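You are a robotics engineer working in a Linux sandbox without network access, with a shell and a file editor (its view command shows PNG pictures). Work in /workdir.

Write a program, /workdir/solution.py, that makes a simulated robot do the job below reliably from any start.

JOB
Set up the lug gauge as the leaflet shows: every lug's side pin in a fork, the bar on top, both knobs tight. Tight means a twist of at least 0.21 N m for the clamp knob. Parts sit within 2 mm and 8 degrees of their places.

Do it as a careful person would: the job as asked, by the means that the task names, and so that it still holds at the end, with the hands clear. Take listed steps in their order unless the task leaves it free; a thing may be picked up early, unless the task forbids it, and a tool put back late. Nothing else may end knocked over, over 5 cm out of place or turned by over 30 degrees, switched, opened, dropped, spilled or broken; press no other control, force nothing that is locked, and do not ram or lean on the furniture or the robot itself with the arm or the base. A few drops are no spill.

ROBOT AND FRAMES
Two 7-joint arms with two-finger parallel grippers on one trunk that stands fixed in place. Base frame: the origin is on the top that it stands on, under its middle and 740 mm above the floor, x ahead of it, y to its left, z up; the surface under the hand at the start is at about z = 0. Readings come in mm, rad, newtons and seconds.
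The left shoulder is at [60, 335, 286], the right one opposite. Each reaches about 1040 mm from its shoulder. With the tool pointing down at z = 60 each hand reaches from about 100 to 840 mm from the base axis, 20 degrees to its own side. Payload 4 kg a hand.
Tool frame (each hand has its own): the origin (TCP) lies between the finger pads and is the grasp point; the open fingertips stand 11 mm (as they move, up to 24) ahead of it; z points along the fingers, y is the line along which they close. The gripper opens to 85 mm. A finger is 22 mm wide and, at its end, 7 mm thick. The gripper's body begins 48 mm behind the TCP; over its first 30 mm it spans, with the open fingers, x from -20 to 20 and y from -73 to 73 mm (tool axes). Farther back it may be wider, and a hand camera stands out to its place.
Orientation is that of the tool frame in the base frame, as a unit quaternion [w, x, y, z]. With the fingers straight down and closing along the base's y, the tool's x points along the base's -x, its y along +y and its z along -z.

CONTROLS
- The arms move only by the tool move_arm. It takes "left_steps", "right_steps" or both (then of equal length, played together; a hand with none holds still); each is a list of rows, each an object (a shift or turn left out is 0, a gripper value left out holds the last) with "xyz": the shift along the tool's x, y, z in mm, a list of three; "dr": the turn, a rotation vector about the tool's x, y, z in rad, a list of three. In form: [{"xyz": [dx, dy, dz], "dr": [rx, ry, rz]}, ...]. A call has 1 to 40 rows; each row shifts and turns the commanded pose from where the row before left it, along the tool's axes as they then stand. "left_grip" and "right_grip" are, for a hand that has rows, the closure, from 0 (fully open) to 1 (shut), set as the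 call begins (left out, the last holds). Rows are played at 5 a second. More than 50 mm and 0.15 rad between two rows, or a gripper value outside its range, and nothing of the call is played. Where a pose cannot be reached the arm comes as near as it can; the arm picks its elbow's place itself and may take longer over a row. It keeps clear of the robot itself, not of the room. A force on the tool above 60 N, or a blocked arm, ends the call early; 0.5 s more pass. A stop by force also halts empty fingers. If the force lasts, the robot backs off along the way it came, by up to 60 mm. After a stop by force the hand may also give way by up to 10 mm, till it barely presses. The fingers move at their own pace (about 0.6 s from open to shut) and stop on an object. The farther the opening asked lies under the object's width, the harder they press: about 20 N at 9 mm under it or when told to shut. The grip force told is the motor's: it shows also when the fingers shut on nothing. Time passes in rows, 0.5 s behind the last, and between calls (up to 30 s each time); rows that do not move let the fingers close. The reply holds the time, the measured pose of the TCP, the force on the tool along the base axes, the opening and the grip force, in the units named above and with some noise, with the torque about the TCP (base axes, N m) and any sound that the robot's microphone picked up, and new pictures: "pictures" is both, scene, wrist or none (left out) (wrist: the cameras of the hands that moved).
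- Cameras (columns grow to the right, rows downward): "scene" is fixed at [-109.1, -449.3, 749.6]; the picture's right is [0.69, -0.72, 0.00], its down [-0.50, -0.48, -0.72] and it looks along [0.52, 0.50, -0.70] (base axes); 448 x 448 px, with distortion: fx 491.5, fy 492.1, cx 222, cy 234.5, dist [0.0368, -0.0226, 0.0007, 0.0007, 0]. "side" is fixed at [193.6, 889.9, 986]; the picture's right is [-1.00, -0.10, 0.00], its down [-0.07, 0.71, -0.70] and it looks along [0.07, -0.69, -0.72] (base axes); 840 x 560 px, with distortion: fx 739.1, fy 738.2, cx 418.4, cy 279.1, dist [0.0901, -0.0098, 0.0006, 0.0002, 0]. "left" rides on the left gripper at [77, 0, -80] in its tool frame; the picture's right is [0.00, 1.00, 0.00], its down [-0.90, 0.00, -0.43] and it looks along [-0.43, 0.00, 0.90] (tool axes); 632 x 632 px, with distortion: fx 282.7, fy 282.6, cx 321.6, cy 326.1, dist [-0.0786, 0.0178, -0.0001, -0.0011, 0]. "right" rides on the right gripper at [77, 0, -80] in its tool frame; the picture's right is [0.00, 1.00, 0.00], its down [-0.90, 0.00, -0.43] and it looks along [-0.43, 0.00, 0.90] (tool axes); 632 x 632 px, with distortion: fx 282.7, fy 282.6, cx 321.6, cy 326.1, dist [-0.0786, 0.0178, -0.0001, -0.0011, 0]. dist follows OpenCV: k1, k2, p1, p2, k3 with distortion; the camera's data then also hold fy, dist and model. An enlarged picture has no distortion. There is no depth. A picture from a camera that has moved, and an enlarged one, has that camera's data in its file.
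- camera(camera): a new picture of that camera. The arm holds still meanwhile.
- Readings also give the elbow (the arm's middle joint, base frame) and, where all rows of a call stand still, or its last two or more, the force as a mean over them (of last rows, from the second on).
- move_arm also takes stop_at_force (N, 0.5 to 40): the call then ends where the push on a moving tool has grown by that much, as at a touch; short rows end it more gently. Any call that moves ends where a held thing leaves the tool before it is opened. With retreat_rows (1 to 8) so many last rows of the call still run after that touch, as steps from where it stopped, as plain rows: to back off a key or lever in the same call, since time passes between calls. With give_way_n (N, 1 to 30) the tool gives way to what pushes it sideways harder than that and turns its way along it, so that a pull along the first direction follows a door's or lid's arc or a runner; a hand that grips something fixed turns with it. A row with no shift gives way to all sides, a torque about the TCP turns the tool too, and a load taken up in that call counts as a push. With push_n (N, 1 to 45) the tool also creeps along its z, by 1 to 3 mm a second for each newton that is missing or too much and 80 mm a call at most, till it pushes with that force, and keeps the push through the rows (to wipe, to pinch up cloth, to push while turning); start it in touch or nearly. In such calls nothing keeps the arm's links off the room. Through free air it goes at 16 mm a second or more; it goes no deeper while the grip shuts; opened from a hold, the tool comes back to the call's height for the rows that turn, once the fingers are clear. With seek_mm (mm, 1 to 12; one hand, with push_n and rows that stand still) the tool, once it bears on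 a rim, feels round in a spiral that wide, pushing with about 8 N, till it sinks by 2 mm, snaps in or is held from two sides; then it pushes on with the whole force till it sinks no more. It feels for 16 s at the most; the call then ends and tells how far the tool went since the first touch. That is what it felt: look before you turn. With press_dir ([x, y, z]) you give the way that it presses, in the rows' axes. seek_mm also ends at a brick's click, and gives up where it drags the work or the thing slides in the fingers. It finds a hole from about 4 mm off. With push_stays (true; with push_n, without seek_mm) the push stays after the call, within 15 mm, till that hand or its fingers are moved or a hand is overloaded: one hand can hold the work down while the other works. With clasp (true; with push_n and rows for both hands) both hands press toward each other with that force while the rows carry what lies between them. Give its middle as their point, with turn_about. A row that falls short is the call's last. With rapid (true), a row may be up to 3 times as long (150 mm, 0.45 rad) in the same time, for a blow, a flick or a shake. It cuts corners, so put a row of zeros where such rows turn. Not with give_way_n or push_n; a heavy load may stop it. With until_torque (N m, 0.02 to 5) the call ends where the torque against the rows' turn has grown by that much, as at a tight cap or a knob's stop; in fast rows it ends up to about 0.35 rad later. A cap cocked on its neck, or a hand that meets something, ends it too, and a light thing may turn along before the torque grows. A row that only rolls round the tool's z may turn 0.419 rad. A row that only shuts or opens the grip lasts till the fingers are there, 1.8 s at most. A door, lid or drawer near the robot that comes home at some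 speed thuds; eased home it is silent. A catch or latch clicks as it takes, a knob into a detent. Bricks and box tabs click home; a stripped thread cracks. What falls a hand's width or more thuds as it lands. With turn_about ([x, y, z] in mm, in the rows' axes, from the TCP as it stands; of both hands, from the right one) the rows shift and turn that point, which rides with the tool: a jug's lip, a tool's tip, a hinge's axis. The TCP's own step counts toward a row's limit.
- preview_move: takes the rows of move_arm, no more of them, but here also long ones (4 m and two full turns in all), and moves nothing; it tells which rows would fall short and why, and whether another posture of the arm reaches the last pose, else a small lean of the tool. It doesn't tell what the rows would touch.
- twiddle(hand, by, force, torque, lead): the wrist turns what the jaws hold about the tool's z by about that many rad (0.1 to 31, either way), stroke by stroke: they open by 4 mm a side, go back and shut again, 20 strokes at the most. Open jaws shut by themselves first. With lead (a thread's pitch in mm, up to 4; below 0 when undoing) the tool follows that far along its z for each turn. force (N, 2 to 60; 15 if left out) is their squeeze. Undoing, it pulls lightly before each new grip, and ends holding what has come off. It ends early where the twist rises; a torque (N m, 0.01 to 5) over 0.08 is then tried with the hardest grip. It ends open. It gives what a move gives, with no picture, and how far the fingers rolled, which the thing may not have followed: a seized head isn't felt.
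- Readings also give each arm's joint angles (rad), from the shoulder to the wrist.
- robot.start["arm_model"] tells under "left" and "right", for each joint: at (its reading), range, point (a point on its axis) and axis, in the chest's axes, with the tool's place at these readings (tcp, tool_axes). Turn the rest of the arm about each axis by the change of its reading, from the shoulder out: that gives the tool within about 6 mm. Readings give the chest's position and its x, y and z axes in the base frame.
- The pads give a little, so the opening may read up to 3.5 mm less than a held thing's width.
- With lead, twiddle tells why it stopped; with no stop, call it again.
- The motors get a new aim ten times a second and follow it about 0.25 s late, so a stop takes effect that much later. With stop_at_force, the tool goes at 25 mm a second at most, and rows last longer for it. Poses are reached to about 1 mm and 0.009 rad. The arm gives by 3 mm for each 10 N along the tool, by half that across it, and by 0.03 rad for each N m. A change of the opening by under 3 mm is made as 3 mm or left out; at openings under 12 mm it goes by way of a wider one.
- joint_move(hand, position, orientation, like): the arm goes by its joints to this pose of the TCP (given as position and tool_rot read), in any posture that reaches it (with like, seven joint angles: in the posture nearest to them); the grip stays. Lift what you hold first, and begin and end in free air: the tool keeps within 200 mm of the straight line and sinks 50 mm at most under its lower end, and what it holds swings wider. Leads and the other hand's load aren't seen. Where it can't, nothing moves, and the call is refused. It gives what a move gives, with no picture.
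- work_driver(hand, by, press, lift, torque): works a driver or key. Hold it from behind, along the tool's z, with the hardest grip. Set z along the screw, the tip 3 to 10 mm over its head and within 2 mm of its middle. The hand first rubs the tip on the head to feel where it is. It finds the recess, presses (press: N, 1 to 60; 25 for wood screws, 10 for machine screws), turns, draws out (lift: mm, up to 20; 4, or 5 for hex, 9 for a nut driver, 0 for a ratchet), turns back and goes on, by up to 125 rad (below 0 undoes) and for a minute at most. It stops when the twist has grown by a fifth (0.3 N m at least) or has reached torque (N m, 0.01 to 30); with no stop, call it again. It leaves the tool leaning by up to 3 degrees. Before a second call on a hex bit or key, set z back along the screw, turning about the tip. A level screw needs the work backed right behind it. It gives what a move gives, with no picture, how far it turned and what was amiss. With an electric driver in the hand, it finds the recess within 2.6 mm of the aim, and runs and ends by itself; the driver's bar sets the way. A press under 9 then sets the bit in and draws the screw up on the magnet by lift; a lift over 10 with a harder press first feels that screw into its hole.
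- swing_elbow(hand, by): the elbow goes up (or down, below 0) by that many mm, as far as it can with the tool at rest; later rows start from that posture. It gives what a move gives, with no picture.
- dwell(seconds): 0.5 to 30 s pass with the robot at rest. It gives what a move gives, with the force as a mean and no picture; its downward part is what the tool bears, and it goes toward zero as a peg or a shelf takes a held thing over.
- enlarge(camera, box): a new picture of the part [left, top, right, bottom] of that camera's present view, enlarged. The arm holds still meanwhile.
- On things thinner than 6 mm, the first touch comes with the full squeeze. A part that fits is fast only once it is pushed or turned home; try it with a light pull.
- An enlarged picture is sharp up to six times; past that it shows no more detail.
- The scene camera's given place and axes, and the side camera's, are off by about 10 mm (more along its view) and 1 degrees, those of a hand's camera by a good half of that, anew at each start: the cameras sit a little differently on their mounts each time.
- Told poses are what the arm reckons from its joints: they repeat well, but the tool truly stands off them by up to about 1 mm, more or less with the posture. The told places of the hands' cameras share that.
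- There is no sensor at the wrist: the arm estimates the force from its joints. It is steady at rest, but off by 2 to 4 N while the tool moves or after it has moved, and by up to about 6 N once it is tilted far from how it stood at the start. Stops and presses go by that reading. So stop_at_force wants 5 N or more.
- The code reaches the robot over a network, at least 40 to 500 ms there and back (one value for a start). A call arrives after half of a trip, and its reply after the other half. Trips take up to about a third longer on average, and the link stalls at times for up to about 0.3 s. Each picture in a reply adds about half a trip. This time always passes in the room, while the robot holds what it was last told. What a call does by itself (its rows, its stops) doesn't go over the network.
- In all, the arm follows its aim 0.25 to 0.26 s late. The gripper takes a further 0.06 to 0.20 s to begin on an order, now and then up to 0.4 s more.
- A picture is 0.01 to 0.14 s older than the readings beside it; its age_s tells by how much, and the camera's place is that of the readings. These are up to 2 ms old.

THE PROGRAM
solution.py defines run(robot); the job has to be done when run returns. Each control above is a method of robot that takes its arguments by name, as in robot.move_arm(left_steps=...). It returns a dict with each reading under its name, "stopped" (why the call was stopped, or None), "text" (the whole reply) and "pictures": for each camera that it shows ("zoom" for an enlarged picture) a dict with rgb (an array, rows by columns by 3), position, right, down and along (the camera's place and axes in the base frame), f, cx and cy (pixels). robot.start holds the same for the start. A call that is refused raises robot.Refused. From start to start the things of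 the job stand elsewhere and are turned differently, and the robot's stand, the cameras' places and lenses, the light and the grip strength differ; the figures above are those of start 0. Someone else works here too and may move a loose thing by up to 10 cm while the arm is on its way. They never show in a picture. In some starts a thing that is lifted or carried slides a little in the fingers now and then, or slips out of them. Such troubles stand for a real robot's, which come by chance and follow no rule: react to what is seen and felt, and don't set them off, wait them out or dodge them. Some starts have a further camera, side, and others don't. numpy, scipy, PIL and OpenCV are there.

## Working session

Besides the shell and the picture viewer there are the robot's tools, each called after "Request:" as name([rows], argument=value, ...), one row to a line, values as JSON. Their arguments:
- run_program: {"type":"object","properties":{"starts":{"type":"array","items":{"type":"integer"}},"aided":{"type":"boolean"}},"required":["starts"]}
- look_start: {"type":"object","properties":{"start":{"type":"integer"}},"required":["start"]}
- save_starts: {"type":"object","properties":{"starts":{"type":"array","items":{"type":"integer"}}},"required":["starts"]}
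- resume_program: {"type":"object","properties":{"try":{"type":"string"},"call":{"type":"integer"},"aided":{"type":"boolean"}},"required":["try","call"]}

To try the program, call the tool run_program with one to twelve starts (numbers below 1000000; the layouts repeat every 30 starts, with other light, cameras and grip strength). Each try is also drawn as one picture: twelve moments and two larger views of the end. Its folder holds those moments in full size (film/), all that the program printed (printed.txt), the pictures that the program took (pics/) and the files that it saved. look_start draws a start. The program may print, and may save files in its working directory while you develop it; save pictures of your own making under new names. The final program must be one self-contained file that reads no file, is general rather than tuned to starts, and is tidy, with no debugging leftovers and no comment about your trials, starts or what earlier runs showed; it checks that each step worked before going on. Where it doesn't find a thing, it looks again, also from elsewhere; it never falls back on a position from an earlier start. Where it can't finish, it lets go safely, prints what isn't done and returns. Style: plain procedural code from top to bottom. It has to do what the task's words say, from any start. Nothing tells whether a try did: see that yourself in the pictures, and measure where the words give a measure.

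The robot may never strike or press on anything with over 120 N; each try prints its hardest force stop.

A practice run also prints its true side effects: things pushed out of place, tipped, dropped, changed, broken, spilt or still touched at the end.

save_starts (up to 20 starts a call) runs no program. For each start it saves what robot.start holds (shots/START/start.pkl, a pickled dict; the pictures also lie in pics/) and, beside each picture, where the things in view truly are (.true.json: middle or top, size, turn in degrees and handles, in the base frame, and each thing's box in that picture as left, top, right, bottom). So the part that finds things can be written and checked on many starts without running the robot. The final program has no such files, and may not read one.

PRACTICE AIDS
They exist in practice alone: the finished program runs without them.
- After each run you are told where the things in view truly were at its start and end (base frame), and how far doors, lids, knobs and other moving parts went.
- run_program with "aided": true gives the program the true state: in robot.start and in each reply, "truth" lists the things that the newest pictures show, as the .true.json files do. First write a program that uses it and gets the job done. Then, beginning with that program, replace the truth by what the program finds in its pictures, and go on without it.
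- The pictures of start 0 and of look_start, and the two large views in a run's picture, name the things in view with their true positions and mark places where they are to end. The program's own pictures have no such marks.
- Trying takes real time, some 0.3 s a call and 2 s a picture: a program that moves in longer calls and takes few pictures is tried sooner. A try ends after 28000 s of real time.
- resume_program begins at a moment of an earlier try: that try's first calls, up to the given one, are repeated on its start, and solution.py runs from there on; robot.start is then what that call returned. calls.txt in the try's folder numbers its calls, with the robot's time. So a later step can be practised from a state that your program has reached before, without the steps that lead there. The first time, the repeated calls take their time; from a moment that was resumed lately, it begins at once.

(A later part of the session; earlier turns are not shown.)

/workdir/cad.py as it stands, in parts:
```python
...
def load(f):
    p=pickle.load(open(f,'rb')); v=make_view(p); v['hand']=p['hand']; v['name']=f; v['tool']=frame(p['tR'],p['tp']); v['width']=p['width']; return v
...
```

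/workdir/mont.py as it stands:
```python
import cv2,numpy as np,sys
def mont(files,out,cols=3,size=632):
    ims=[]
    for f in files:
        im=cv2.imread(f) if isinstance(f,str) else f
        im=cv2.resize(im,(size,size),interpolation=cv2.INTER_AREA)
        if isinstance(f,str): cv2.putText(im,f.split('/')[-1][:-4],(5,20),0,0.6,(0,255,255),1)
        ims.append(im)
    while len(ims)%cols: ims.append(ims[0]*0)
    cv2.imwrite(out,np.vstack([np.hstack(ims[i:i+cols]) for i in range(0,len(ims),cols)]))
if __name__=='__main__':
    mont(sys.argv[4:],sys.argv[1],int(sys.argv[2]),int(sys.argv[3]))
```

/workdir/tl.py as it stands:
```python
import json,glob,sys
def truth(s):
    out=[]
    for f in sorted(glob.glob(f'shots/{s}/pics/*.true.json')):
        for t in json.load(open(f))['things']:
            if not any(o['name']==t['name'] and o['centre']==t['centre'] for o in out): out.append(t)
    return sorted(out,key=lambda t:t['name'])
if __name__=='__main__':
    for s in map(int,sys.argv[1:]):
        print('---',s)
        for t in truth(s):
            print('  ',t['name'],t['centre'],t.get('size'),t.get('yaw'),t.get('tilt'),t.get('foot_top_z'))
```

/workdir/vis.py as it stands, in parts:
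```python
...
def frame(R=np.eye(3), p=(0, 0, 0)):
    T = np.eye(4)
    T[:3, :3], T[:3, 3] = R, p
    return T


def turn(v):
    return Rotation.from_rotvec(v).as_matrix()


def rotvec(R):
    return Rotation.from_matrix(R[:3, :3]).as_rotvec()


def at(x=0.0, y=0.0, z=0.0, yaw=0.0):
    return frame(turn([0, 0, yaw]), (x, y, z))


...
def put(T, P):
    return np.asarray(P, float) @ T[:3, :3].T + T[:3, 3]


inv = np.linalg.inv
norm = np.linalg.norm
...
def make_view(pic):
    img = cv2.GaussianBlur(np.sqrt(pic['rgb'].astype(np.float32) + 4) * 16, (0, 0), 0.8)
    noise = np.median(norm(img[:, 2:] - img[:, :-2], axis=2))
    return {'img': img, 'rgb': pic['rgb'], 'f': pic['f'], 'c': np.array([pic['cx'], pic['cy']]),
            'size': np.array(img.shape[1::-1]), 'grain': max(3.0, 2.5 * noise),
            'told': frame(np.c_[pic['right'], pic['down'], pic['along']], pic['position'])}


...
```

View /workdir/pics/a.png

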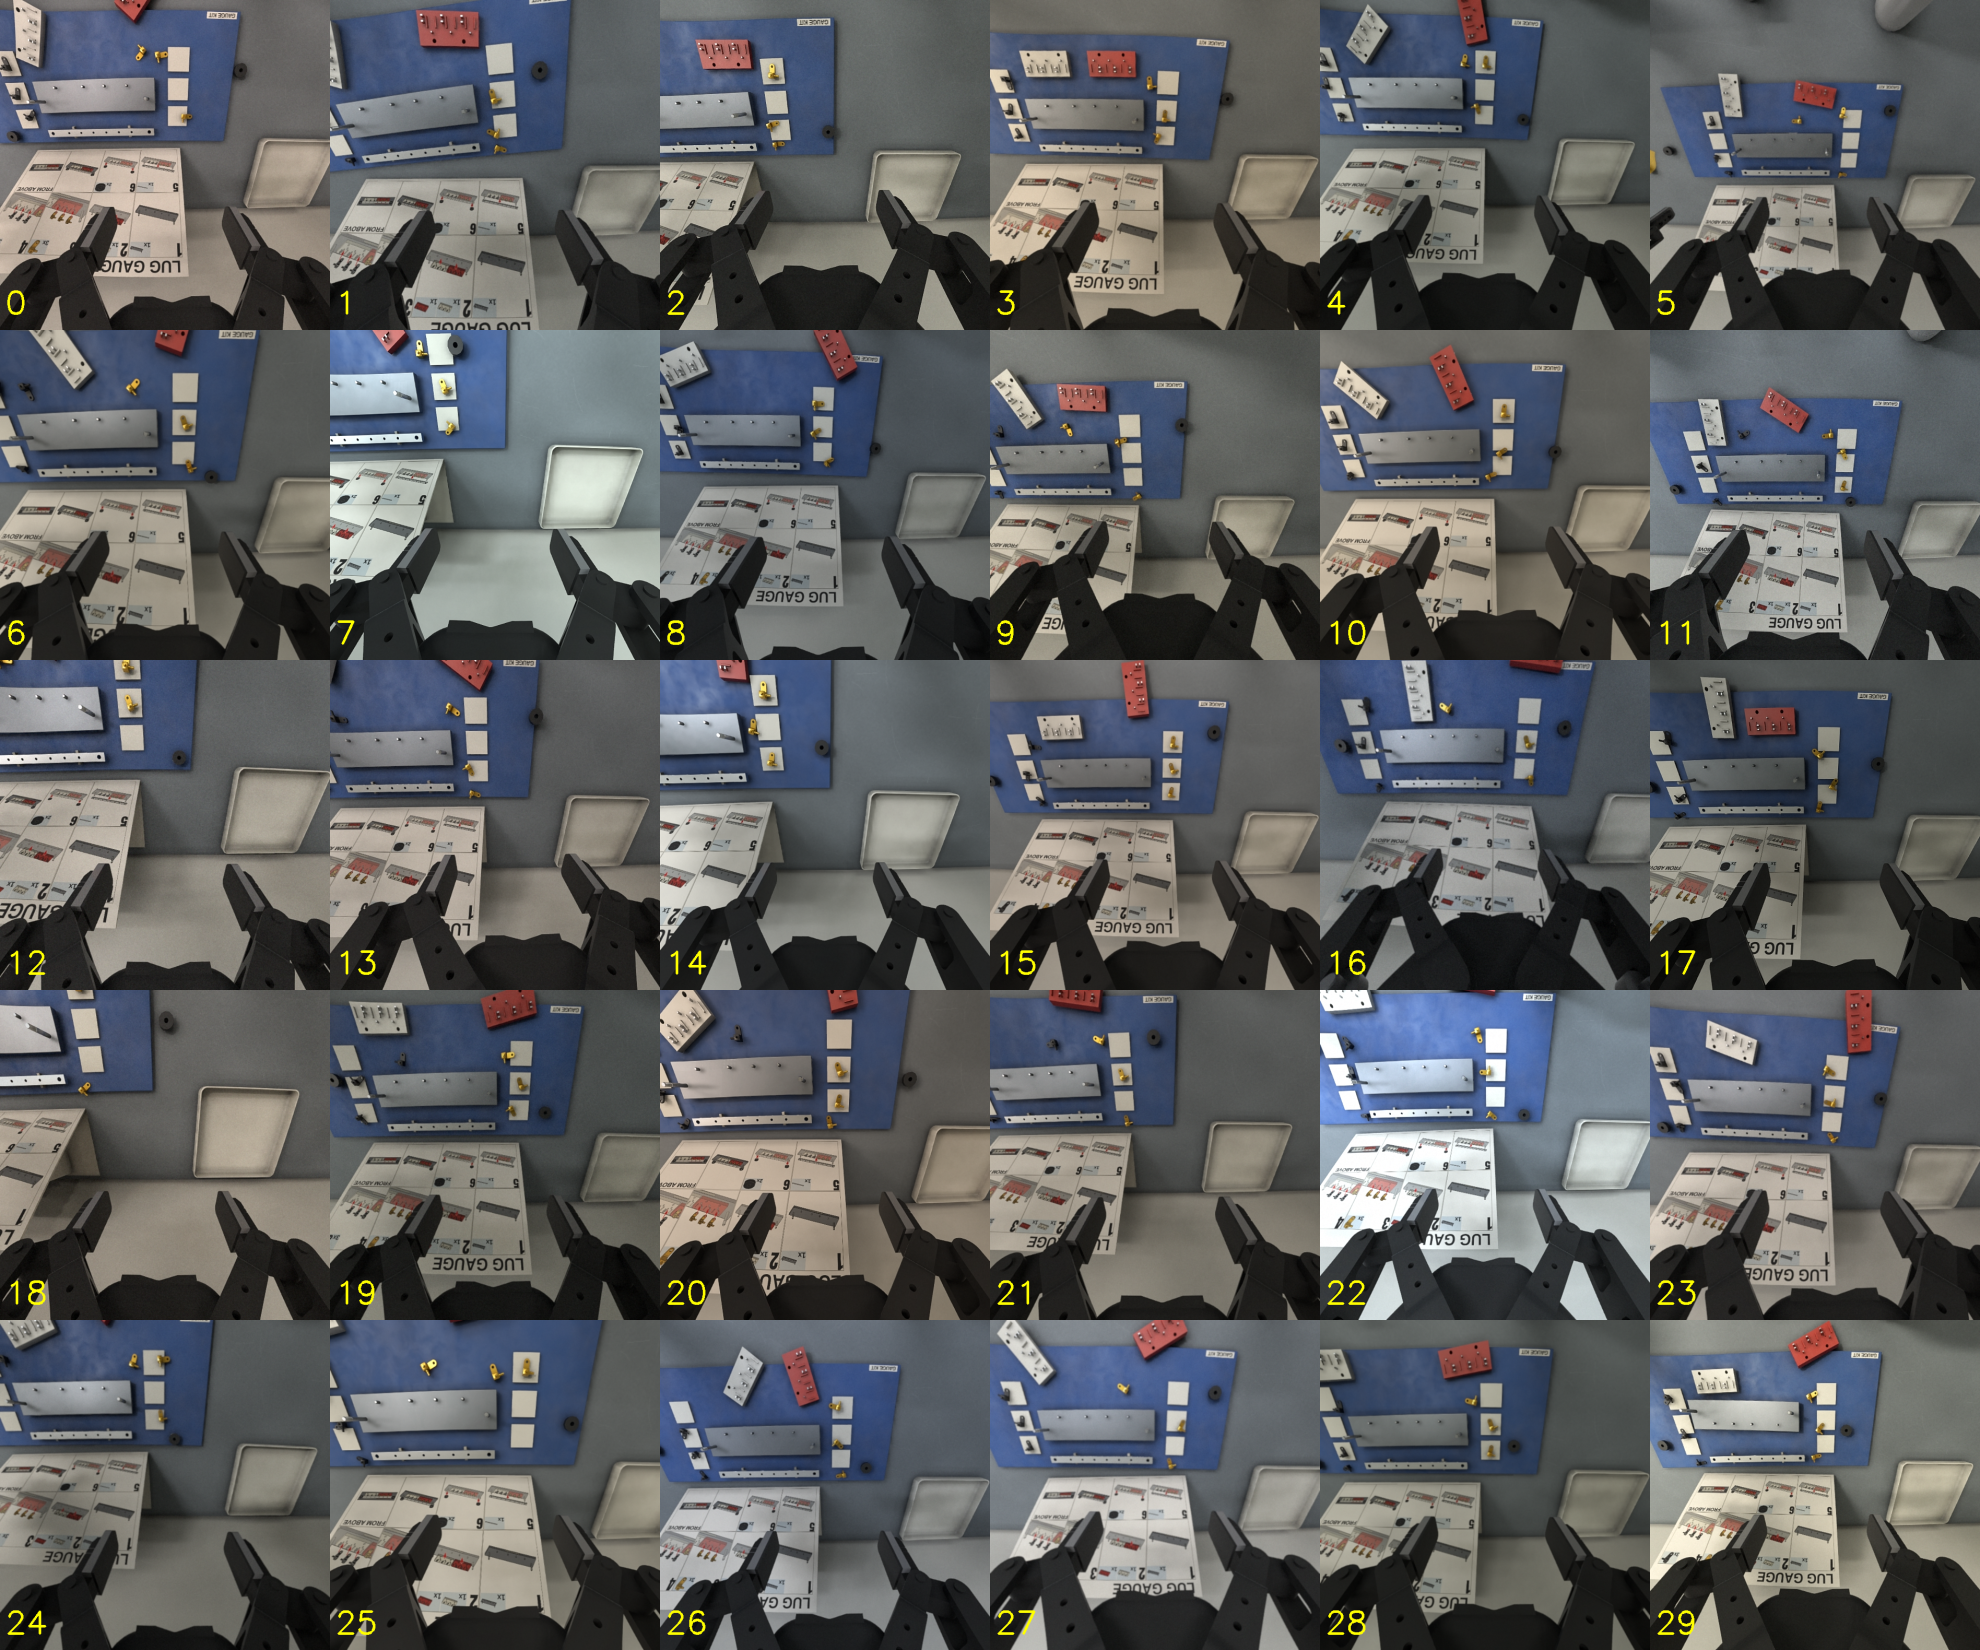

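```bash
cd /workdir && df -h . | tail -1; python - <<'E'
import pickle,numpy as np
d=pickle.load(open('shots/0/start.pkl','rb'))
print(d.keys()); print(d['arm_model']); print({k:v for k,v in d['pictures']['left'].items() if k!='rgb'})
p=pickle.load(open('runs/005_start0/gold0.pkl','rb')); print({k:v for k,v in p.items() if k!='rgb'})
E
cat runs/005_start0/calls.txt | head -12 | cut -c1-300; tail -3 runs/005_start0/calls.txt | cut -c1-200; tail -30 runs/006_start3/printed.txt | cut -c1-250
```

```text
/dev/vda        252G  1.8G   80G   3% /
dict_keys(['stopped', 'text', 'time_s', 'left_position', 'left_tool_rot', 'left_wrist_force', 'left_ft_torque', 'left_width', 'left_finger_force', 'left_joint angles', 'left_elbow', 'right_position', 'right_tool_rot', 'right_wrist_force', 'right_ft_torque', 'right_width', 'right_finger_force', 'right_joint angles', 'right_elbow', 'chest position', 'chest axes', 'pictures', 'arm_model'])
{'left': {'at': [-0.07383, 0.31713, -0.70302, 1.48336, 0.20368, 1.41599, 2.50333], 'range': [[-3.05433, 3.05433], [-2.19911, 2.19911], [-3.05433, 3.05433], [0.03491, 2.53073], [-3.05433, 3.05433], [-2.04204, 2.04204], [-3.05433, 3.05433]], 'point': [[60.0, 330.0, -128.3], [59.6, 335.4, 0.0], [124.6, 346.6, 199.9], [186.5, 346.3, 401.1], [348.6, 218.8, 370.3], [432.6, 156.4, 353.9], [432.4, 156.0, 186.5]], 'axis': [[0.0, 0.0, -1.0], [-0.0738, 0.9973, 0.0], [0.311, 0.023, 0.9501], [0.5564, 0.8061, -0.2016], [0.7947, -0.5871, -0.1541], [0.5939, 0.8045, -0.0019], [-0.001, -0.0016, -1.0]], 'slides': [False, False, False, False, False, False, False], 'tcp': [432.2, 155.8, 44.4], 'tool_axes': [[-1.0, -0.0023, 0.001], [-0.0023, 1.0, -0.0016], [-0.001, -0.0016, -1.0]]}, 'right': {'at': [-0.56741, 0.57509, -1.22522, 1.53554, 0.54454, 1.41459, 2.44992], 'range':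 [[-3.05433, 3.05433], [-2.19911, 2.19911], [-3.05433, 3.05433], [0.03491, 2.53073], [-3.05433, 3.05433], [-2.04204, 2.04204], [-3.05433, 3.05433]], 'point': [[60.0, -330.0, -128.3], [57.1, -334.5, 0.0], [150.2, -401.4, 176.6], [243.6, -458.4, 356.4], [399.1, -322.6, 327.4], [479.7, -255.7, 311.0], [479.7, -255.5, 143.6]], 'axis': [[0.0, 0.0, 1.0], [0.5375, 0.8433, 0.0], [-0.4587, 0.2924, -0.8391], [-0.4837, 0.71, 0.5118], [-0.7611, -0.63, 0.1546], [-0.6376, 0.7703, 0.0], [-0.0007, -0.0006, 1.0]], 'slides': [False, False, False, False, False, False, False], 'tcp': [479.8, -255.4, 1.5], 'tool_axes': [[-1.0, 0.0003, -0.0007], [0.0003, 1.0, 0.0006], [0.0007, 0.0006, -1.0]]}}
{'position': array([355.4, 155.9, 409.4]), 'right': array([-2.e-03,  1.e+00, -8.e-04]), 'down': array([0.9035, 0.0021, 0.4286]), 'along': array([ 4.286e-01,  1.000e-04, -9.035e-01]), 'f': 282.7, 'cx': 321.6, 'cy': 326.1, 'fy': 282.6, 'dist': array([-0.0786,  0.0178, -0.0001, -0.0011,  0.    ]), 'model': 'radial', 'age_s': 0.093}
{'position': array([244.7, 142.6, 162. ]), 'right': array([ 1.5e-03,  1.0e+00, -3.0e-04]), 'down': array([ 0.9964, -0.0015,  0.0845]), 'along': array([ 8.450e-02, -4.000e-04, -9.964e-01]), 'f': 1674.4, 'cx': 319.2, 'cy': 322.6, 'age_s': 0.086, 'tp': array([288.7, 142. ,  60.7]), 'tR': array([[-0.93593516,  0.00160952, -0.3521687 ],
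       [ 0.0023253 ,  0.999996  , -0.00160952],
       [ 0.3521647 , -0.0023253 , -0.93593516]]), 'hand': 'left', 'width': 85.2}
1 3.6 s move_arm
2 6.2 s move_arm
3 6.4 s enlarge
4 8.2 s move_arm
5 8.3 s enlarge
6 10.2 s move_arm
7 10.4 s enlarge
8 11.7 s move_arm
9 11.8 s enlarge
10 12.9 s move_arm
11 13.1 s enlarge
12 15.1 s move_arm
85 148.4 s move_arm
86 148.5 s enlarge
87 152.5 s move_arm
right [368.1   0.  151.6] err [ 0.1 -0.   0.1] [-0.0039 -0.0031  0.0022] None [0.8, 0.0, -1.4] 146.1 [0.293, 0.654, -0.883, 1.756, 0.675, 1.011, 1.698]
right [385.2  14.8 153.9] err [-0.3  0.1  0.1] [ 0.0043 -0.0024 -0.0031] None [0.8, -0.2, -0.5] 148.8 [0.368, 0.654, -0.703, 1.632, 0.469, 1.025, 1.138]
right [400.  -12.9 154.9] err [ 0.3 -0.4  0.3] [0.0066 0.0047 0.0038] None [-0.6, 0.8, -2.6] 151.6 [0.159, 0.534, -0.639, 1.852, 0.176, 0.674, 0.744]
right [400.   53.2 144.1] err [-0.4  0.6 -0. ] [-0.0072 -0.0027 -0.0005] None [0.6, -1.2, -1.4] 153.9 [0.737, 0.812, -0.379, 1.26, 0.401, 1.36, 0.398]
right [414.8  14.8 153.9] err [ 0.4 -0.3  0.3] [-0.0017 -0.0035  0.0031] None [-0.9, 1.0, -1.0] 156.7 [0.597, 0.599, -0.267, 1.574, 0.176, 0.981, -0.127]
right [387.1  -0.  154.9] err [0.3 0.5 0.1] [ 0.      0.0011 -0.    ] None [1.6, -0.4, 0.1] 159.5 [0.997, 0.442, 0.091, 1.874, 0.279, 0.681, -1.122]
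right [400.   -8.7  90.4] err [-0.6 -0.7 -0.6] [0.0014 0.0038 0.    ] None [-0.8, 0.7, -0.1] 163.5 [0.443, 0.691, -0.478, 1.733, 0.412, 0.815, 0.456]
right [400.   63.1 244.5] err [0.1 0.2 0.3] [-0.0028 -0.0032 -0.    ] None [1.6, 1.3, -2.1] 165.8 [0.545, 0.606, -0.545, 1.309, 0.302, 1.302, 0.483]
right [ 330 -480  150] err [ 0.6 -0.8  1.6] [-0.0044 -0.0009  0.0028] None [0.7, 2.3, -1.7] 170.1 [-1.052, 0.312, -0.67, 2.152, 0.284, 0.761, 2.843]
right [ 330 -480  150] err [0.5 0.1 0.3] [-0.0039  0.001   0.0028] None [1.3, 1.3, -0.9] 171.5 [-1.051, 0.312, -0.668, 2.157, 0.288, 0.756, 2.838]
0 85.2
right [ 330 -480  150] err [0.7 0.2 0.2] [ 0.0049  0.0029 -0.0055] None [0.3, 0.5, -0.8] 174.9 [-1.059, 0.312, -0.67, 2.159, 0.278, 0.749, 2.845]
0.2 68.0
right [ 330 -480  150] err [-0.7  0.  -0.3] [-0.0039  0.001   0.0028] None [-0.7, -0.7, -1.0] 178.7 [-1.052, 0.312, -0.668, 2.161, 0.288, 0.752, 2.84]
0.4 51.2
right [ 330 -480  150] err [ 0.   0.1 -0.4] [ 0.0073 -0.0039  0.0028] None [1.5, 0.1, -1.1] 182.1 [-1.063, 0.319, -0.674, 2.154, 0.276, 0.757, 2.855]
0.6 34.0
right [ 330 -480  150] err [0.1 0.5 0.7] [-0.0039  0.001  -0.0055] None [1.0, 1.8, -1.8] 185.6 [-1.049, 0.311, -0.667, 2.157, 0.284, 0.756, 2.831]
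0.7 25.2
right [ 330 -480  150] err [-0.7 -0.3 -0.5] [-0.0039  0.001   0.0028] None [0.9, 0.9, -0.3] 189.3 [-1.052, 0.312, -0.668, 2.161, 0.288, 0.752, 2.84]
0.8 17.2
right [ 330 -480  150] err [ 0.6 -0.3 -0.4] [ 0.0073 -0.0039  0.0028] None [-0.7, -0.5, 0.0] 192.8 [-1.063, 0.319, -0.672, 2.154, 0.278, 0.757, 2.855]
0.87 11.2
right [ 330 -480  150] err [ 0.5 -0.2  0.6] [-0.0039  0.001  -0.0055] None [-0.3, 0.3, -2.3] 196.3 [-1.049, 0.312, -0.667, 2.157, 0.286, 0.756, 2.831]
1.0 0.0
right [ 330 -400  150] err [-0.3  0.1  0.3] [0.    0.002 0.002] None [0.6, -1.6, -1.6] 200.4 [-1.096, 0.349, -1.037, 2.236, 0.436, 0.771, 2.908]
right [ 337.2 -270.    75.5] err [ 0.2  0.4 -0.3] [ 0.0007  0.0012 -0.0039] None [-1.3, 0.2, -2.0] 202.4 [-0.393, 0.759, -0.81, 2.009, 0.489, 0.986, 2.424]
right [ 310.1 -270.    82.9] err [ 0.1 -0.5 -0.3] [ 0.     -0.0031  0.    ] None [-1.0, 0.4, -1.0] 204.8 [-0.293, 0.398, -0.684, 2.47, 0.787, 0.391, 2.061]
right [ 307.  -245.3   78.1] err [-0.4  0.4 -0.1] [0.0045 0.0009 0.0003] None [1.3, -1.4, -0.6] 208.8 [0.874, 0.571, 0.143, 2.203, 0.436, 0.778, 0.457]
right [ 323.7 -260.3   80.1] err [ 0.6 -0.1 -0.1] [ 0.0025 -0.0001  0.0016] None [-0.4, 0.1, -1.4] 211.9 [0.527, 0.609, 0.262, 2.012, -0.056, 0.955, 0.288]
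```

```bash
mkdir -p /workdir/src && cd /workdir && cat > col1.py <<'E'
import pickle
HANDS=('left','right')
SIDE={'left':1,'right':-1}
def upright(way):
    """Tool pointing down with its camera toward the bearing way."""
    return turn([0,0,way])@np.diag([1.,-1,-1])
def tool(c,h):
    q=c['last'][h+'_tool_rot']
    return frame(Rotation.from_quat([*q[1:],q[0]]).as_matrix(),c['last'][h+'_position'])
def bearing(v): return np.arctan2(v[1],v[0])
def wrap(a): return (a+np.pi)%(2*np.pi)-np.pi
def reach_way(h,T): return bearing(T[:2,3]-[60,335*SIDE[h]])
def path(h,A,B,twist,step=45):
    ra=wrap(bearing(A[:,0])-reach_way(h,A)); ra=twist+wrap(ra-twist)
    rb=wrap(bearing(B[:,0])-reach_way(h,B))
    spin=rb-ra+wrap(reach_way(h,B)-reach_way(h,A))
    lean=rotvec((turn([0,0,spin])@A[:3,:3]).T@B[:3,:3])
    n=int(max(norm(B[:3,3]-A[:3,3])/step,(abs(spin)+norm(lean))/0.14))+1
    return [frame(turn([0,0,spin*t])@A[:3,:3]@turn(lean*t),A[:3,3]+t*(B[:3,3]-A[:3,3])) for t in np.linspace(0,1,n+1)]
def rows_of(P):
    return [{'xyz':D[:3,3].tolist(),'dr':rotvec(D).tolist()} for D in (inv(a)@b for a,b in zip(P,P[1:]))]
def go(c,goals,**kw):
    R={h:rows_of(path(h,tool(c,h),B,-SIDE[h]*c['last'][h+'_joint angles'][6])) for h,B in goals.items()}
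    n=max(map(len,R.values()))+1
    for k in range(0,n,40):
        c['last']=c['robot'].move_arm(**{h+'_steps':(r+[{}]*n)[k:min(n,k+40)] for h,r in R.items()},**kw)
    for h,B in goals.items():
        E=inv(B)@tool(c,h); print(h,B[:3,3].round(),'err',E[:3,3].round(1),rotvec(E).round(3),c['last']['stopped'],c['last'][h+'_joint angles'],c['last'][h+'_elbow'],c['last']['time_s'])
def snap(c,h,box,tag):
    r=c['robot'].enlarge(camera=h,box=[int(b) for b in box]); p=dict(r['pictures']['zoom'])
    p['png']=cv2.imencode('.png',p.pop('rgb'))[1]; p.update(tag=tag,hand=h,tool=tool(c,h),width=c['last'][h+'_width'],truth=r.get('truth'),keys=list(r))
    c['out'].append(p)
    for t in r.get('truth') or []:
        if not any(o['name']==t['name'] and norm(np.array(o['centre'])-t['centre'])<8 for o in c['truth']): c['truth'].append(t)
def look(c,h,p,rad,tag):
    s=c['robot'].start['pictures'][h]; C=put(inv(tool(c,h)@c['mount'][h]),p); x=C[:2]/C[2]; r2=x@x
    u=x*(1+s['dist'][0]*r2+s['dist'][1]*r2*r2)*s['f']+[s['cx'],s['cy']]; w=int(np.clip(rad*s['f']/C[2],53,315)); u=np.clip(u,w,632-w).astype(int)
    snap(c,h,[u[0]-w,u[1]-w,u[0]+w,u[1]+w],tag)
def run(robot):
    c={'robot':robot,'last':robot.start,'out':[],'truth':list(robot.start['truth'])}
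    c['mount']={h:inv(tool(c,h))@make_view(robot.start['pictures'][h])['told'] for h in HANDS}
    U=lambda x,y,z,w=0:frame(upright(w),(x,y,z))
    go(c,{'left':U(320,380,320),'right':U(320,-20,320)},left_grip=.75,right_grip=.75)
    for h in HANDS: look(c,h,put(tool(c,h),[0,0,5]),32,'fin')
    go(c,{'left':U(320,380,320),'right':U(320,-20,320)},left_grip=0,right_grip=0)
    for h in HANDS: snap(c,h,[116,0,516,400],'survey')
    go(c,{'left':U(320,170,320),'right':U(320,-230,320)})
    for h in HANDS: snap(c,h,[116,0,516,400],'survey')
    T=[t for t in c['truth'] if t['name'] in('plated lug','clamp knob','nest block','gauge bar','gauge base')]
    mid=[t for t in T if t['name']=='gauge base'][0]['centre'][1]
    for h in HANDS:
        o=HANDS[h=='left']
        go(c,{o:U(330,560*SIDE[o],300),h:U(330,mid+100*SIDE[h],200)})
        for t in sorted([t for t in T if (t['centre'][1]>mid+10)==(h=='left')],key=lambda t:t['centre'][1]):
            p=np.array(t['centre']); rad={'nest block':70,'gauge bar':160,'gauge base':160}.get(t['name'],30)
            way=0
            for s in (-1,1):
                B=U(p[0],p[1],125,way)@at(-27,60*s,0)
                if rad>100: B=U(p[0]-80,p[1],160,way)@at(0,60*s,0)
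                go(c,{h:B}); look(c,h,p,rad,(t['name'],t['centre']))
        go(c,{h:U(330,mid+100*SIDE[h],200)})
    pickle.dump({'views':c['out'],'truth':c['truth'],'start':robot.start},open('data.pkl','wb'))
E
cat vis.py col1.py > solution.py
```

```text
(no output)
```

Request:
run_program(starts=[0,21], aided=true)

```text
start 0: the program ran to its end; ended at 70 s after 61 calls; force stops 0; side effects: none; picture: runs/008_start0/film.png
truly, at the start (base frame, mm): gauge base middle [335.0, -20.0, 42.0], turned -90.0 degrees; plated lug middle [247.0, 92.0, 18.0], turned -46.0 degrees; plated lug middle [257.0, 142.0, 18.0], turned 98.0 degrees; plated lug middle [390.0, 203.0, 22.0], turned 88.0 degrees; nest block middle [139.0, 101.0, 16.0], turned 140.0 degrees; plated lug middle [372.0, -206.0, 22.0], turned 137.0 degrees; plated lug middle [322.0, -225.0, 22.0], turned 160.0 degrees; plated lug middle [262.0, -225.0, 22.0], turned -174.0 degrees; nest block middle [213.0, -143.0, 20.0], turned -23.0 degrees; gauge bar middle [422.0, -20.0, 23.0], turned -90.0 degrees; clamp knob middle [279.0, 326.0, 8.0], turned 0.0 degrees; clamp knob middle [429.0, -274.0, 18.0], turned -16.0 degrees; gauge leaflet middle [569.0, -20.0, 133.0], turned -90.0 degrees; gauge kit board middle [310.0, -20.0, 9.0], turned -90.0 degrees; yellow cloth middle [319.0, -552.0, 18.0], its own corners [[252.0, -486.0, 1.0], [216.0, -571.0, 21.0], [419.0, -581.0, 3.0], [354.0, -450.0, 1.0]], 34% lying open
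truly, at the end (base frame, mm): gauge base middle [335.0, -20.0, 42.0], turned -90.0 degrees; plated lug middle [247.0, 92.0, 18.0], turned -46.0 degrees; plated lug middle [257.0, 142.0, 18.0], turned 98.0 degrees; plated lug middle [390.0, 203.0, 22.0], turned 88.0 degrees; nest block middle [139.0, 101.0, 16.0], turned 140.0 degrees; plated lug middle [372.0, -206.0, 22.0], turned 137.0 degrees; plated lug middle [322.0, -225.0, 22.0], turned 160.0 degrees; plated lug middle [262.0, -225.0, 22.0], turned -174.0 degrees; nest block middle [213.0, -143.0, 20.0], turned -23.0 degrees; gauge bar middle [422.0, -20.0, 23.0], turned -90.0 degrees; clamp knob middle [279.0, 326.0, 8.0], turned 0.0 degrees; clamp knob middle [429.0, -274.0, 18.0], turned -16.0 degrees; gauge kit board middle [310.0, -20.0, 9.0], turned -90.0 degrees; gauge leaflet middle [569.0, -20.0, 133.0], turned -90.0 degrees; white tray middle [555.0, 530.0, 15.0], turned -90.0 degrees
5, -2.026, 1.724, 0.915, 1.857, -0.408] [52.1, 682.3, 516.0] 38.9
right [ 330. -120.  200.] err [ 1.3 -0.1  0.6] [0.    0.002 0.   ] None [0.318, 0.244, -0.41, 1.983, 0.122, 0.934, -0.789] [156.9, -304.0, 695.1] 38.9
right [ 402. -214.  125.] err [ 0.1  0.4 -0.2] [0.002 0.002 0.002] None [0.087, 0.41, -0.307, 2.047, 0.185, 0.709, -0.513] [226.0, -321.0, 672.7] 40.6
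right [ 402. -334.  125.] err [-0.5  0.7 -0.6] [-0.006 -0.004 -0.002] None [-0.232, 0.374, -0.281, 2.103, 0.168, 0.688, -0.159] [207.2, -371.1, 677.9] 42.2
right [ 295. -165.  125.] err [-0.1 -0.7 -0.1] [0.    0.002 0.   ] None [0.323, 0.281, -0.347, 2.265, 0.168, 0.614, -0.796] [171.1, -299.0, 691.0] 44.3
right [ 295. -285.  125.] err [ 0.8 -0.5  0. ] [0.002 0.002 0.002] None [-0.073, 0.187, -0.291, 2.4, 0.098, 0.562, -0.297] [136.1, -341.0, 700.1] 46.0
right [ 235. -165.  125.] err [-0.4  0.6  0. ] [0.    0.002 0.   ] None [0.398, 0.197, -0.405, 2.396, 0.147, 0.567, -0.92] [136.0, -304.1, 698.9] 47.7
right [ 235. -285.  125.] err [ 0.2 -0.3  0.4] [ 0.004 -0.006 -0.002] None [-0.815, 0.199, -1.171, 2.531, 0.34, 0.564, -0.639] [106.8, -392.9, 699.1] 50.7
right [ 345. -146.  125.] err [ 0.4 -0.2  0.2] [-0.004 -0.002 -0.004] None [-0.066, 0.51, -0.867, 2.096, 0.557, 0.784, -1.148] [260.0, -350.9, 656.1] 52.9
right [ 345. -266.  125.] err [-1.   0.9 -0.5] [0.002 0.006 0.006] None [-0.517, 0.422, -0.939, 2.246, 0.541, 0.703, -0.812] [201.9, -420.0, 672.0] 54.5
right [186. -83. 125.] err [-0.7 -0.3  0.5] [-0.006 -0.002  0.   ] None [0.386, 0.386, -0.895, 2.276, 0.483, 0.681, -1.632] [205.0, -278.9, 678.0] 56.9
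right [ 186. -203.  125.] err [ 1.5 -1.4 -1. ] [ 0.002 -0.002  0.   ] None [-0.419, 0.445, -1.531, 2.531, 0.705, 0.723, -1.676] [216.2, -411.9, 667.9] 60.5
right [255.  40. 160.] err [-1.2  1.1  0.5] [0.002 0.002 0.   ] None [0.384, 0.71, -1.122, 1.812, 0.724, 1.096, -1.77] [313.9, -237.0, 608.1] 62.9
right [255. -80. 160.] err [0.2 0.  0.3] [0.004 0.002 0.   ] None [-0.007, 0.571, -1.286, 2.114, 0.682, 0.967, -1.658] [281.9, -341.9, 643.2] 64.6
right [342.  40. 160.] err [ 0.1 -0.4  1. ] [-0.008 -0.002  0.   ] None [0.297, 0.806, -1.101, 1.635, 0.764, 1.197, -1.578] [349.0, -251.1, 580.9] 66.5
right [342. -80. 160.] err [-0.4  0.8  0.2] [ 0.004  0.002 -0.002] None [-0.073, 0.681, -1.222, 1.937, 0.74, 1.066, -1.47] [318.3, -358.9, 617.1] 68.2
right [ 330. -120.  200.] err [-0.1 -0.5  0.2] [ 0.004  0.002 -0.002] None [-0.271, 0.574, -1.354, 1.97, 0.63, 1.119, -1.349] [272.1, -400.1, 642.0] 69.8

start 21: the program ran to its end; ended at 67 s after 61 calls; force stops 0; side effects: none; picture: runs/008_start21/film.png
truly, at the start (base frame, mm): gauge base middle [335.0, 30.0, 42.0], turned -90.0 degrees; plated lug middle [246.0, 186.0, 18.0], turned -119.0 degrees; plated lug middle [322.0, 235.0, 22.0], turned -160.0 degrees; plated lug middle [434.0, 237.0, 18.0], turned -166.0 degrees; nest block middle [167.0, 149.0, 19.0], turned -99.0 degrees; plated lug middle [425.0, -155.0, 20.0], turned 83.0 degrees; plated lug middle [257.0, 70.0, 18.0], turned -82.0 degrees; plated lug middle [259.0, -113.0, 18.0], turned 90.0 degrees; nest block middle [171.0, -150.0, 20.0], turned 109.0 degrees; gauge bar middle [422.0, 30.0, 23.0], turned -90.0 degrees; clamp knob middle [250.0, 309.0, 18.0], turned 66.0 degrees; clamp knob middle [350.0, -294.0, 18.0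], turned 92.0 degrees; gauge leaflet middle [570.0, 30.0, 133.0], turned -90.0 degrees; gauge kit board middle [310.0, 30.0, 9.0], turned -90.0 degrees; white tray middle [555.0, 580.0, 15.0], turned -90.0 degrees
truly, at the end (base frame, mm): gauge base middle [335.0, 30.0, 42.0], turned -90.0 degrees; plated lug middle [246.0, 186.0, 18.0], turned -119.0 degrees; plated lug middle [322.0, 235.0, 22.0], turned -160.0 degrees; plated lug middle [434.0, 237.0, 18.0], turned -166.0 degrees; nest block middle [167.0, 149.0, 19.0], turned -99.0 degrees; plated lug middle [425.0, -155.0, 20.0], turned 83.0 degrees; plated lug middle [257.0, 70.0, 18.0], turned -82.0 degrees; plated lug middle [259.0, -113.0, 18.0], turned 90.0 degrees; nest block middle [171.0, -150.0, 20.0], turned 109.0 degrees; gauge bar middle [422.0, 30.0, 23.0], turned -90.0 degrees; clamp knob middle [250.0, 309.0, 18.0], turned 66.0 degrees; clamp knob middle [350.0, -294.0, 18.0], turned 92.0 degrees; gauge kit board middle [310.0, 30.0, 9.0], turned -90.0 degrees; gauge leaflet middle [570.0, 30.0, 133.0], turned -90.0 degrees; white tray middle [555.0, 580.0, 15.0], turned -90.0 degrees
-1.6] [-0.004 -0.002  0.004] None [-2.011, -0.374, -1.52, 2.532, -0.586, 0.723, 0.962] [118.0, 181.1, 675.2] 35.6
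left [330. 130. 200.] err [0.1 0.3 1.2] [ 0.    -0.006  0.002] None [-1.546, -0.688, -1.555, 1.983, -0.726, 1.272, 0.26] [41.9, 57.9, 606.9] 38.0
left [330. 560. 300.] err [-1.4  0.3 -0.9] [ 0.     0.002 -0.006] None [-2.89, -0.347, -1.789, 1.719, -0.349, 1.356, 1.161] [201.0, 280.1, 679.1] 41.3
right [330. -70. 200.] err [-1.9  0.4  2.6] [-0.004  0.    -0.002] None [0.935, 0.283, 0.213, 1.913, -0.07, 0.953, -0.689] [135.1, -237.0, 689.1] 41.3
right [ 323. -234.  125.] err [ 0.5  0.8 -0.5] [ 0.     0.    -0.002] None [0.571, 0.244, 0.272, 2.302, -0.113, 0.606, -0.213] [149.9, -278.7, 694.0] 43.1
right [ 323. -354.  125.] err [-0.4  0.2  0.3] [0. 0. 0.] None [0.194, 0.218, 0.342, 2.351, -0.133, 0.588, 0.253] [151.9, -318.1, 696.1] 44.9
right [398. -95. 125.] err [ 1.2 -0.6  0.3] [-0.002  0.     0.   ] None [0.784, 0.482, 0.246, 1.897, -0.159, 0.782, -0.449] [203.1, -195.9, 657.9] 47.4
right [ 398. -215.  125.] err [-0.3  0.7  0.3] [0. 0. 0.] None [0.52, 0.382, 0.257, 2.079, -0.148, 0.698, -0.168] [199.9, -256.0, 675.9] 49.2
right [144. -90. 125.] err [ 0.  -0.6 -0.2] [0.002 0.    0.   ] None [1.309, 0.197, 0.093, 2.37, -0.033, 0.574, -1.19] [87.0, -251.0, 697.9] 51.7
right [ 144. -210.  125.] err [  0.7 -48.5   0.2] [0.002 0.    0.   ] None [0.7, 0.087, -0.421, 2.531, 0.068, 0.529, -1.178] [89.9, -312.0, 705.0] 54.2
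right [232. -53. 125.] err [-0.4  0.   0. ] [ 0.    -0.002  0.   ] None [0.738, 0.353, -0.344, 2.154, 0.187, 0.663, -1.21] [169.9, -238.1, 680.8] 56.2
right [ 232. -173.  125.] err [ 0.   0.6 -0.2] [0.004 0.    0.002] None [0.431, 0.173, -0.337, 2.419, 0.103, 0.559, -0.852] [126.9, -306.0, 701.0] 58.0
right [255.  90. 160.] err [-0.4 -1.1  1.3] [-0.004  0.     0.002] None [0.906, 0.552, -0.347, 1.662, 0.218, 0.97, -1.332] [198.9, -162.1, 645.1] 60.3
right [255. -30. 160.] err [-0.2  1.2 -0.2] [0.    0.    0.002] None [0.705, 0.34, -0.363, 2.009, 0.162, 0.82, -1.162] [169.0, -245.0, 683.0] 62.1
right [342.  90. 160.] err [-0.3 -0.8  0.3] [-0.004 -0.002 -0.006] None [0.775, 0.634, -0.337, 1.504, 0.229, 1.045, -1.159] [240.9, -160.8, 626.1] 64.0
right [342. -30. 160.] err [-0.4  0.4  0. ] [0.006 0.006 0.002] None [0.562, 0.44, -0.346, 1.848, 0.19, 0.878, -1.0] [213.2, -241.0, 668.2] 65.8
right [330. -70. 200.] err [ 0.7 -0.2  0. ] [-0.004  0.002 -0.006] None [0.48, 0.311, -0.365, 1.887, 0.138, 0.969, -0.902] [174.6, -277.1, 686.9] 67.3
```

```bash
cd /workdir; ls runs
```

```text
002_start1
004_start0
005_start0
006_start3
007_start3
008_start0
008_start21
```

```bash
cd /workdir && python - <<'E'
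from tl import truth
import numpy as np
for s in range(30):
    for t in truth(s):
        if t['name'] in('clamp knob','nest block','plated lug'):
            c=np.array(t['centre']); r=[np.hypot(c[0]-60,c[1]-y) for y in (335,-335)]
            if min(r)<250: print(s,t['name'],c,np.round(r),t['tilt'])
import pickle,cv2
from mont import mont
d=pickle.load(open('runs/008_start21/data.pkl','rb'))
print(d['views'][0]['keys'],len(d['views']))
mont([cv2.imdecode(v['png'],1)[...,::-1] for v in d['views']],'pics/a.png',6,330)
E
```

```text
0 clamp knob [279. 326.   8.] [219. 696.] 0
0 nest block [139. 101.  16.] [247. 443.] 7
0 nest block [ 213. -143.   20.] [502. 246.] 0
0 plated lug [ 262. -225.   22.] [595. 230.] 0
1 clamp knob [288. 274.  18.] [236. 650.] 0
2 nest block [279. 238.  20.] [240. 613.] 0
4 clamp knob [ 305. -323.   18.] [702. 245.] 0
4 nest block [163. 163.  20.] [200. 509.] 0
4 plated lug [254. 197.  22.] [238. 566.] 0
4 plated lug [ 240. -213.   22.] [577. 217.] 0
5 clamp knob [286. 348.  18.] [226. 719.] 0
6 nest block [154. 214.  18.] [153. 557.] 8
7 clamp knob [259. 363.  18.] [201. 726.] 0
7 nest block [208. 223.  20.] [186. 577.] 0
7 plated lug [259. 295.  18.] [203. 661.] 0
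8 nest block [167. 245.  20.] [140. 590.] 10
8 plated lug [ 243. -188.   22.] [554. 235.] 0
9 nest block [252. 280.  20.] [200. 644.] 0
12 nest block [ 157. -147.   17.] [492. 212.] 16
12 plated lug [262. 235.  22.] [225. 605.] 0
13 clamp knob [268. 408.  18.] [220. 772.] 0
13 clamp knob [ 236. -184.   18.] [548. 232.] 0
13 nest block [174. 259.  20.] [137. 605.] 0
13 plated lug [260. 229.  18.] [226. 598.] 0
14 nest block [179. 292.  20.] [127. 638.] 0
14 plated lug [247. 345.  22.] [187. 705.] 0
15 clamp knob [288. 278.  18.] [235. 654.] 0
16 clamp knob [290. 302.  18.] [232. 677.] 0
16 nest block [160. 224.  18.] [149. 568.] 16
18 clamp knob [270. 441.   8.] [235. 804.] 0
18 nest block [112. 217.  19.] [129. 554.] 9
18 plated lug [212. 285.  22.] [160. 638.] 0
19 nest block [179. 202.  20.] [178. 550.] 0
19 plated lug [271. 202.  21.] [249. 577.] 13
20 clamp knob [ 279. -346.   18.] [715. 219.] 0
20 nest block [171. 128.  20.] [235. 476.] 0
20 nest block [ 234. -164.   20.] [528. 244.] 0
21 clamp knob [250. 309.  18.] [192. 671.] 0
21 nest block [167. 149.  19.] [215. 496.] 18
21 nest block [ 171. -150.   20.] [498. 216.] 0
21 plated lug [246. 186.  18.] [238. 553.] 0
22 clamp knob [ 212. -220.   18.] [575. 191.] 0
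22 nest block [ 93. 179.  15.] [159. 515.] 10
22 nest block [125. -94.  20.] [434. 250.] 0
22 plated lug [202. 185.  18.] [207. 539.] 0
22 plated lug [273. 205.  22.] [250. 580.] 0
23 nest block [225. 237.  20.] [192. 595.] 0
24 nest block [139. 143.  16.] [208. 484.] 7
24 plated lug [260. 253.  22.] [216. 621.] 0
24 plated lug [259. 188.  18.] [247. 560.] 0
25 nest block [162. 143.  18.] [217. 489.] 15
25 nest block [ 190. -147.   20.] [499. 229.] 0
25 plated lug [262. 235.  22.] [225. 605.] 0
27 nest block [200. 129.  17.] [249. 485.] 9
27 nest block [ 232. -160.   20.] [524. 245.] 0
28 nest block [200. 190.  20.] [202. 543.] 0
29 nest block [167. 208.  18.] [166. 553.] 11
['stopped', 'text', '3.68 times; it has an f, cx and cy of its own', 'truth', 'pictures'] 30
```

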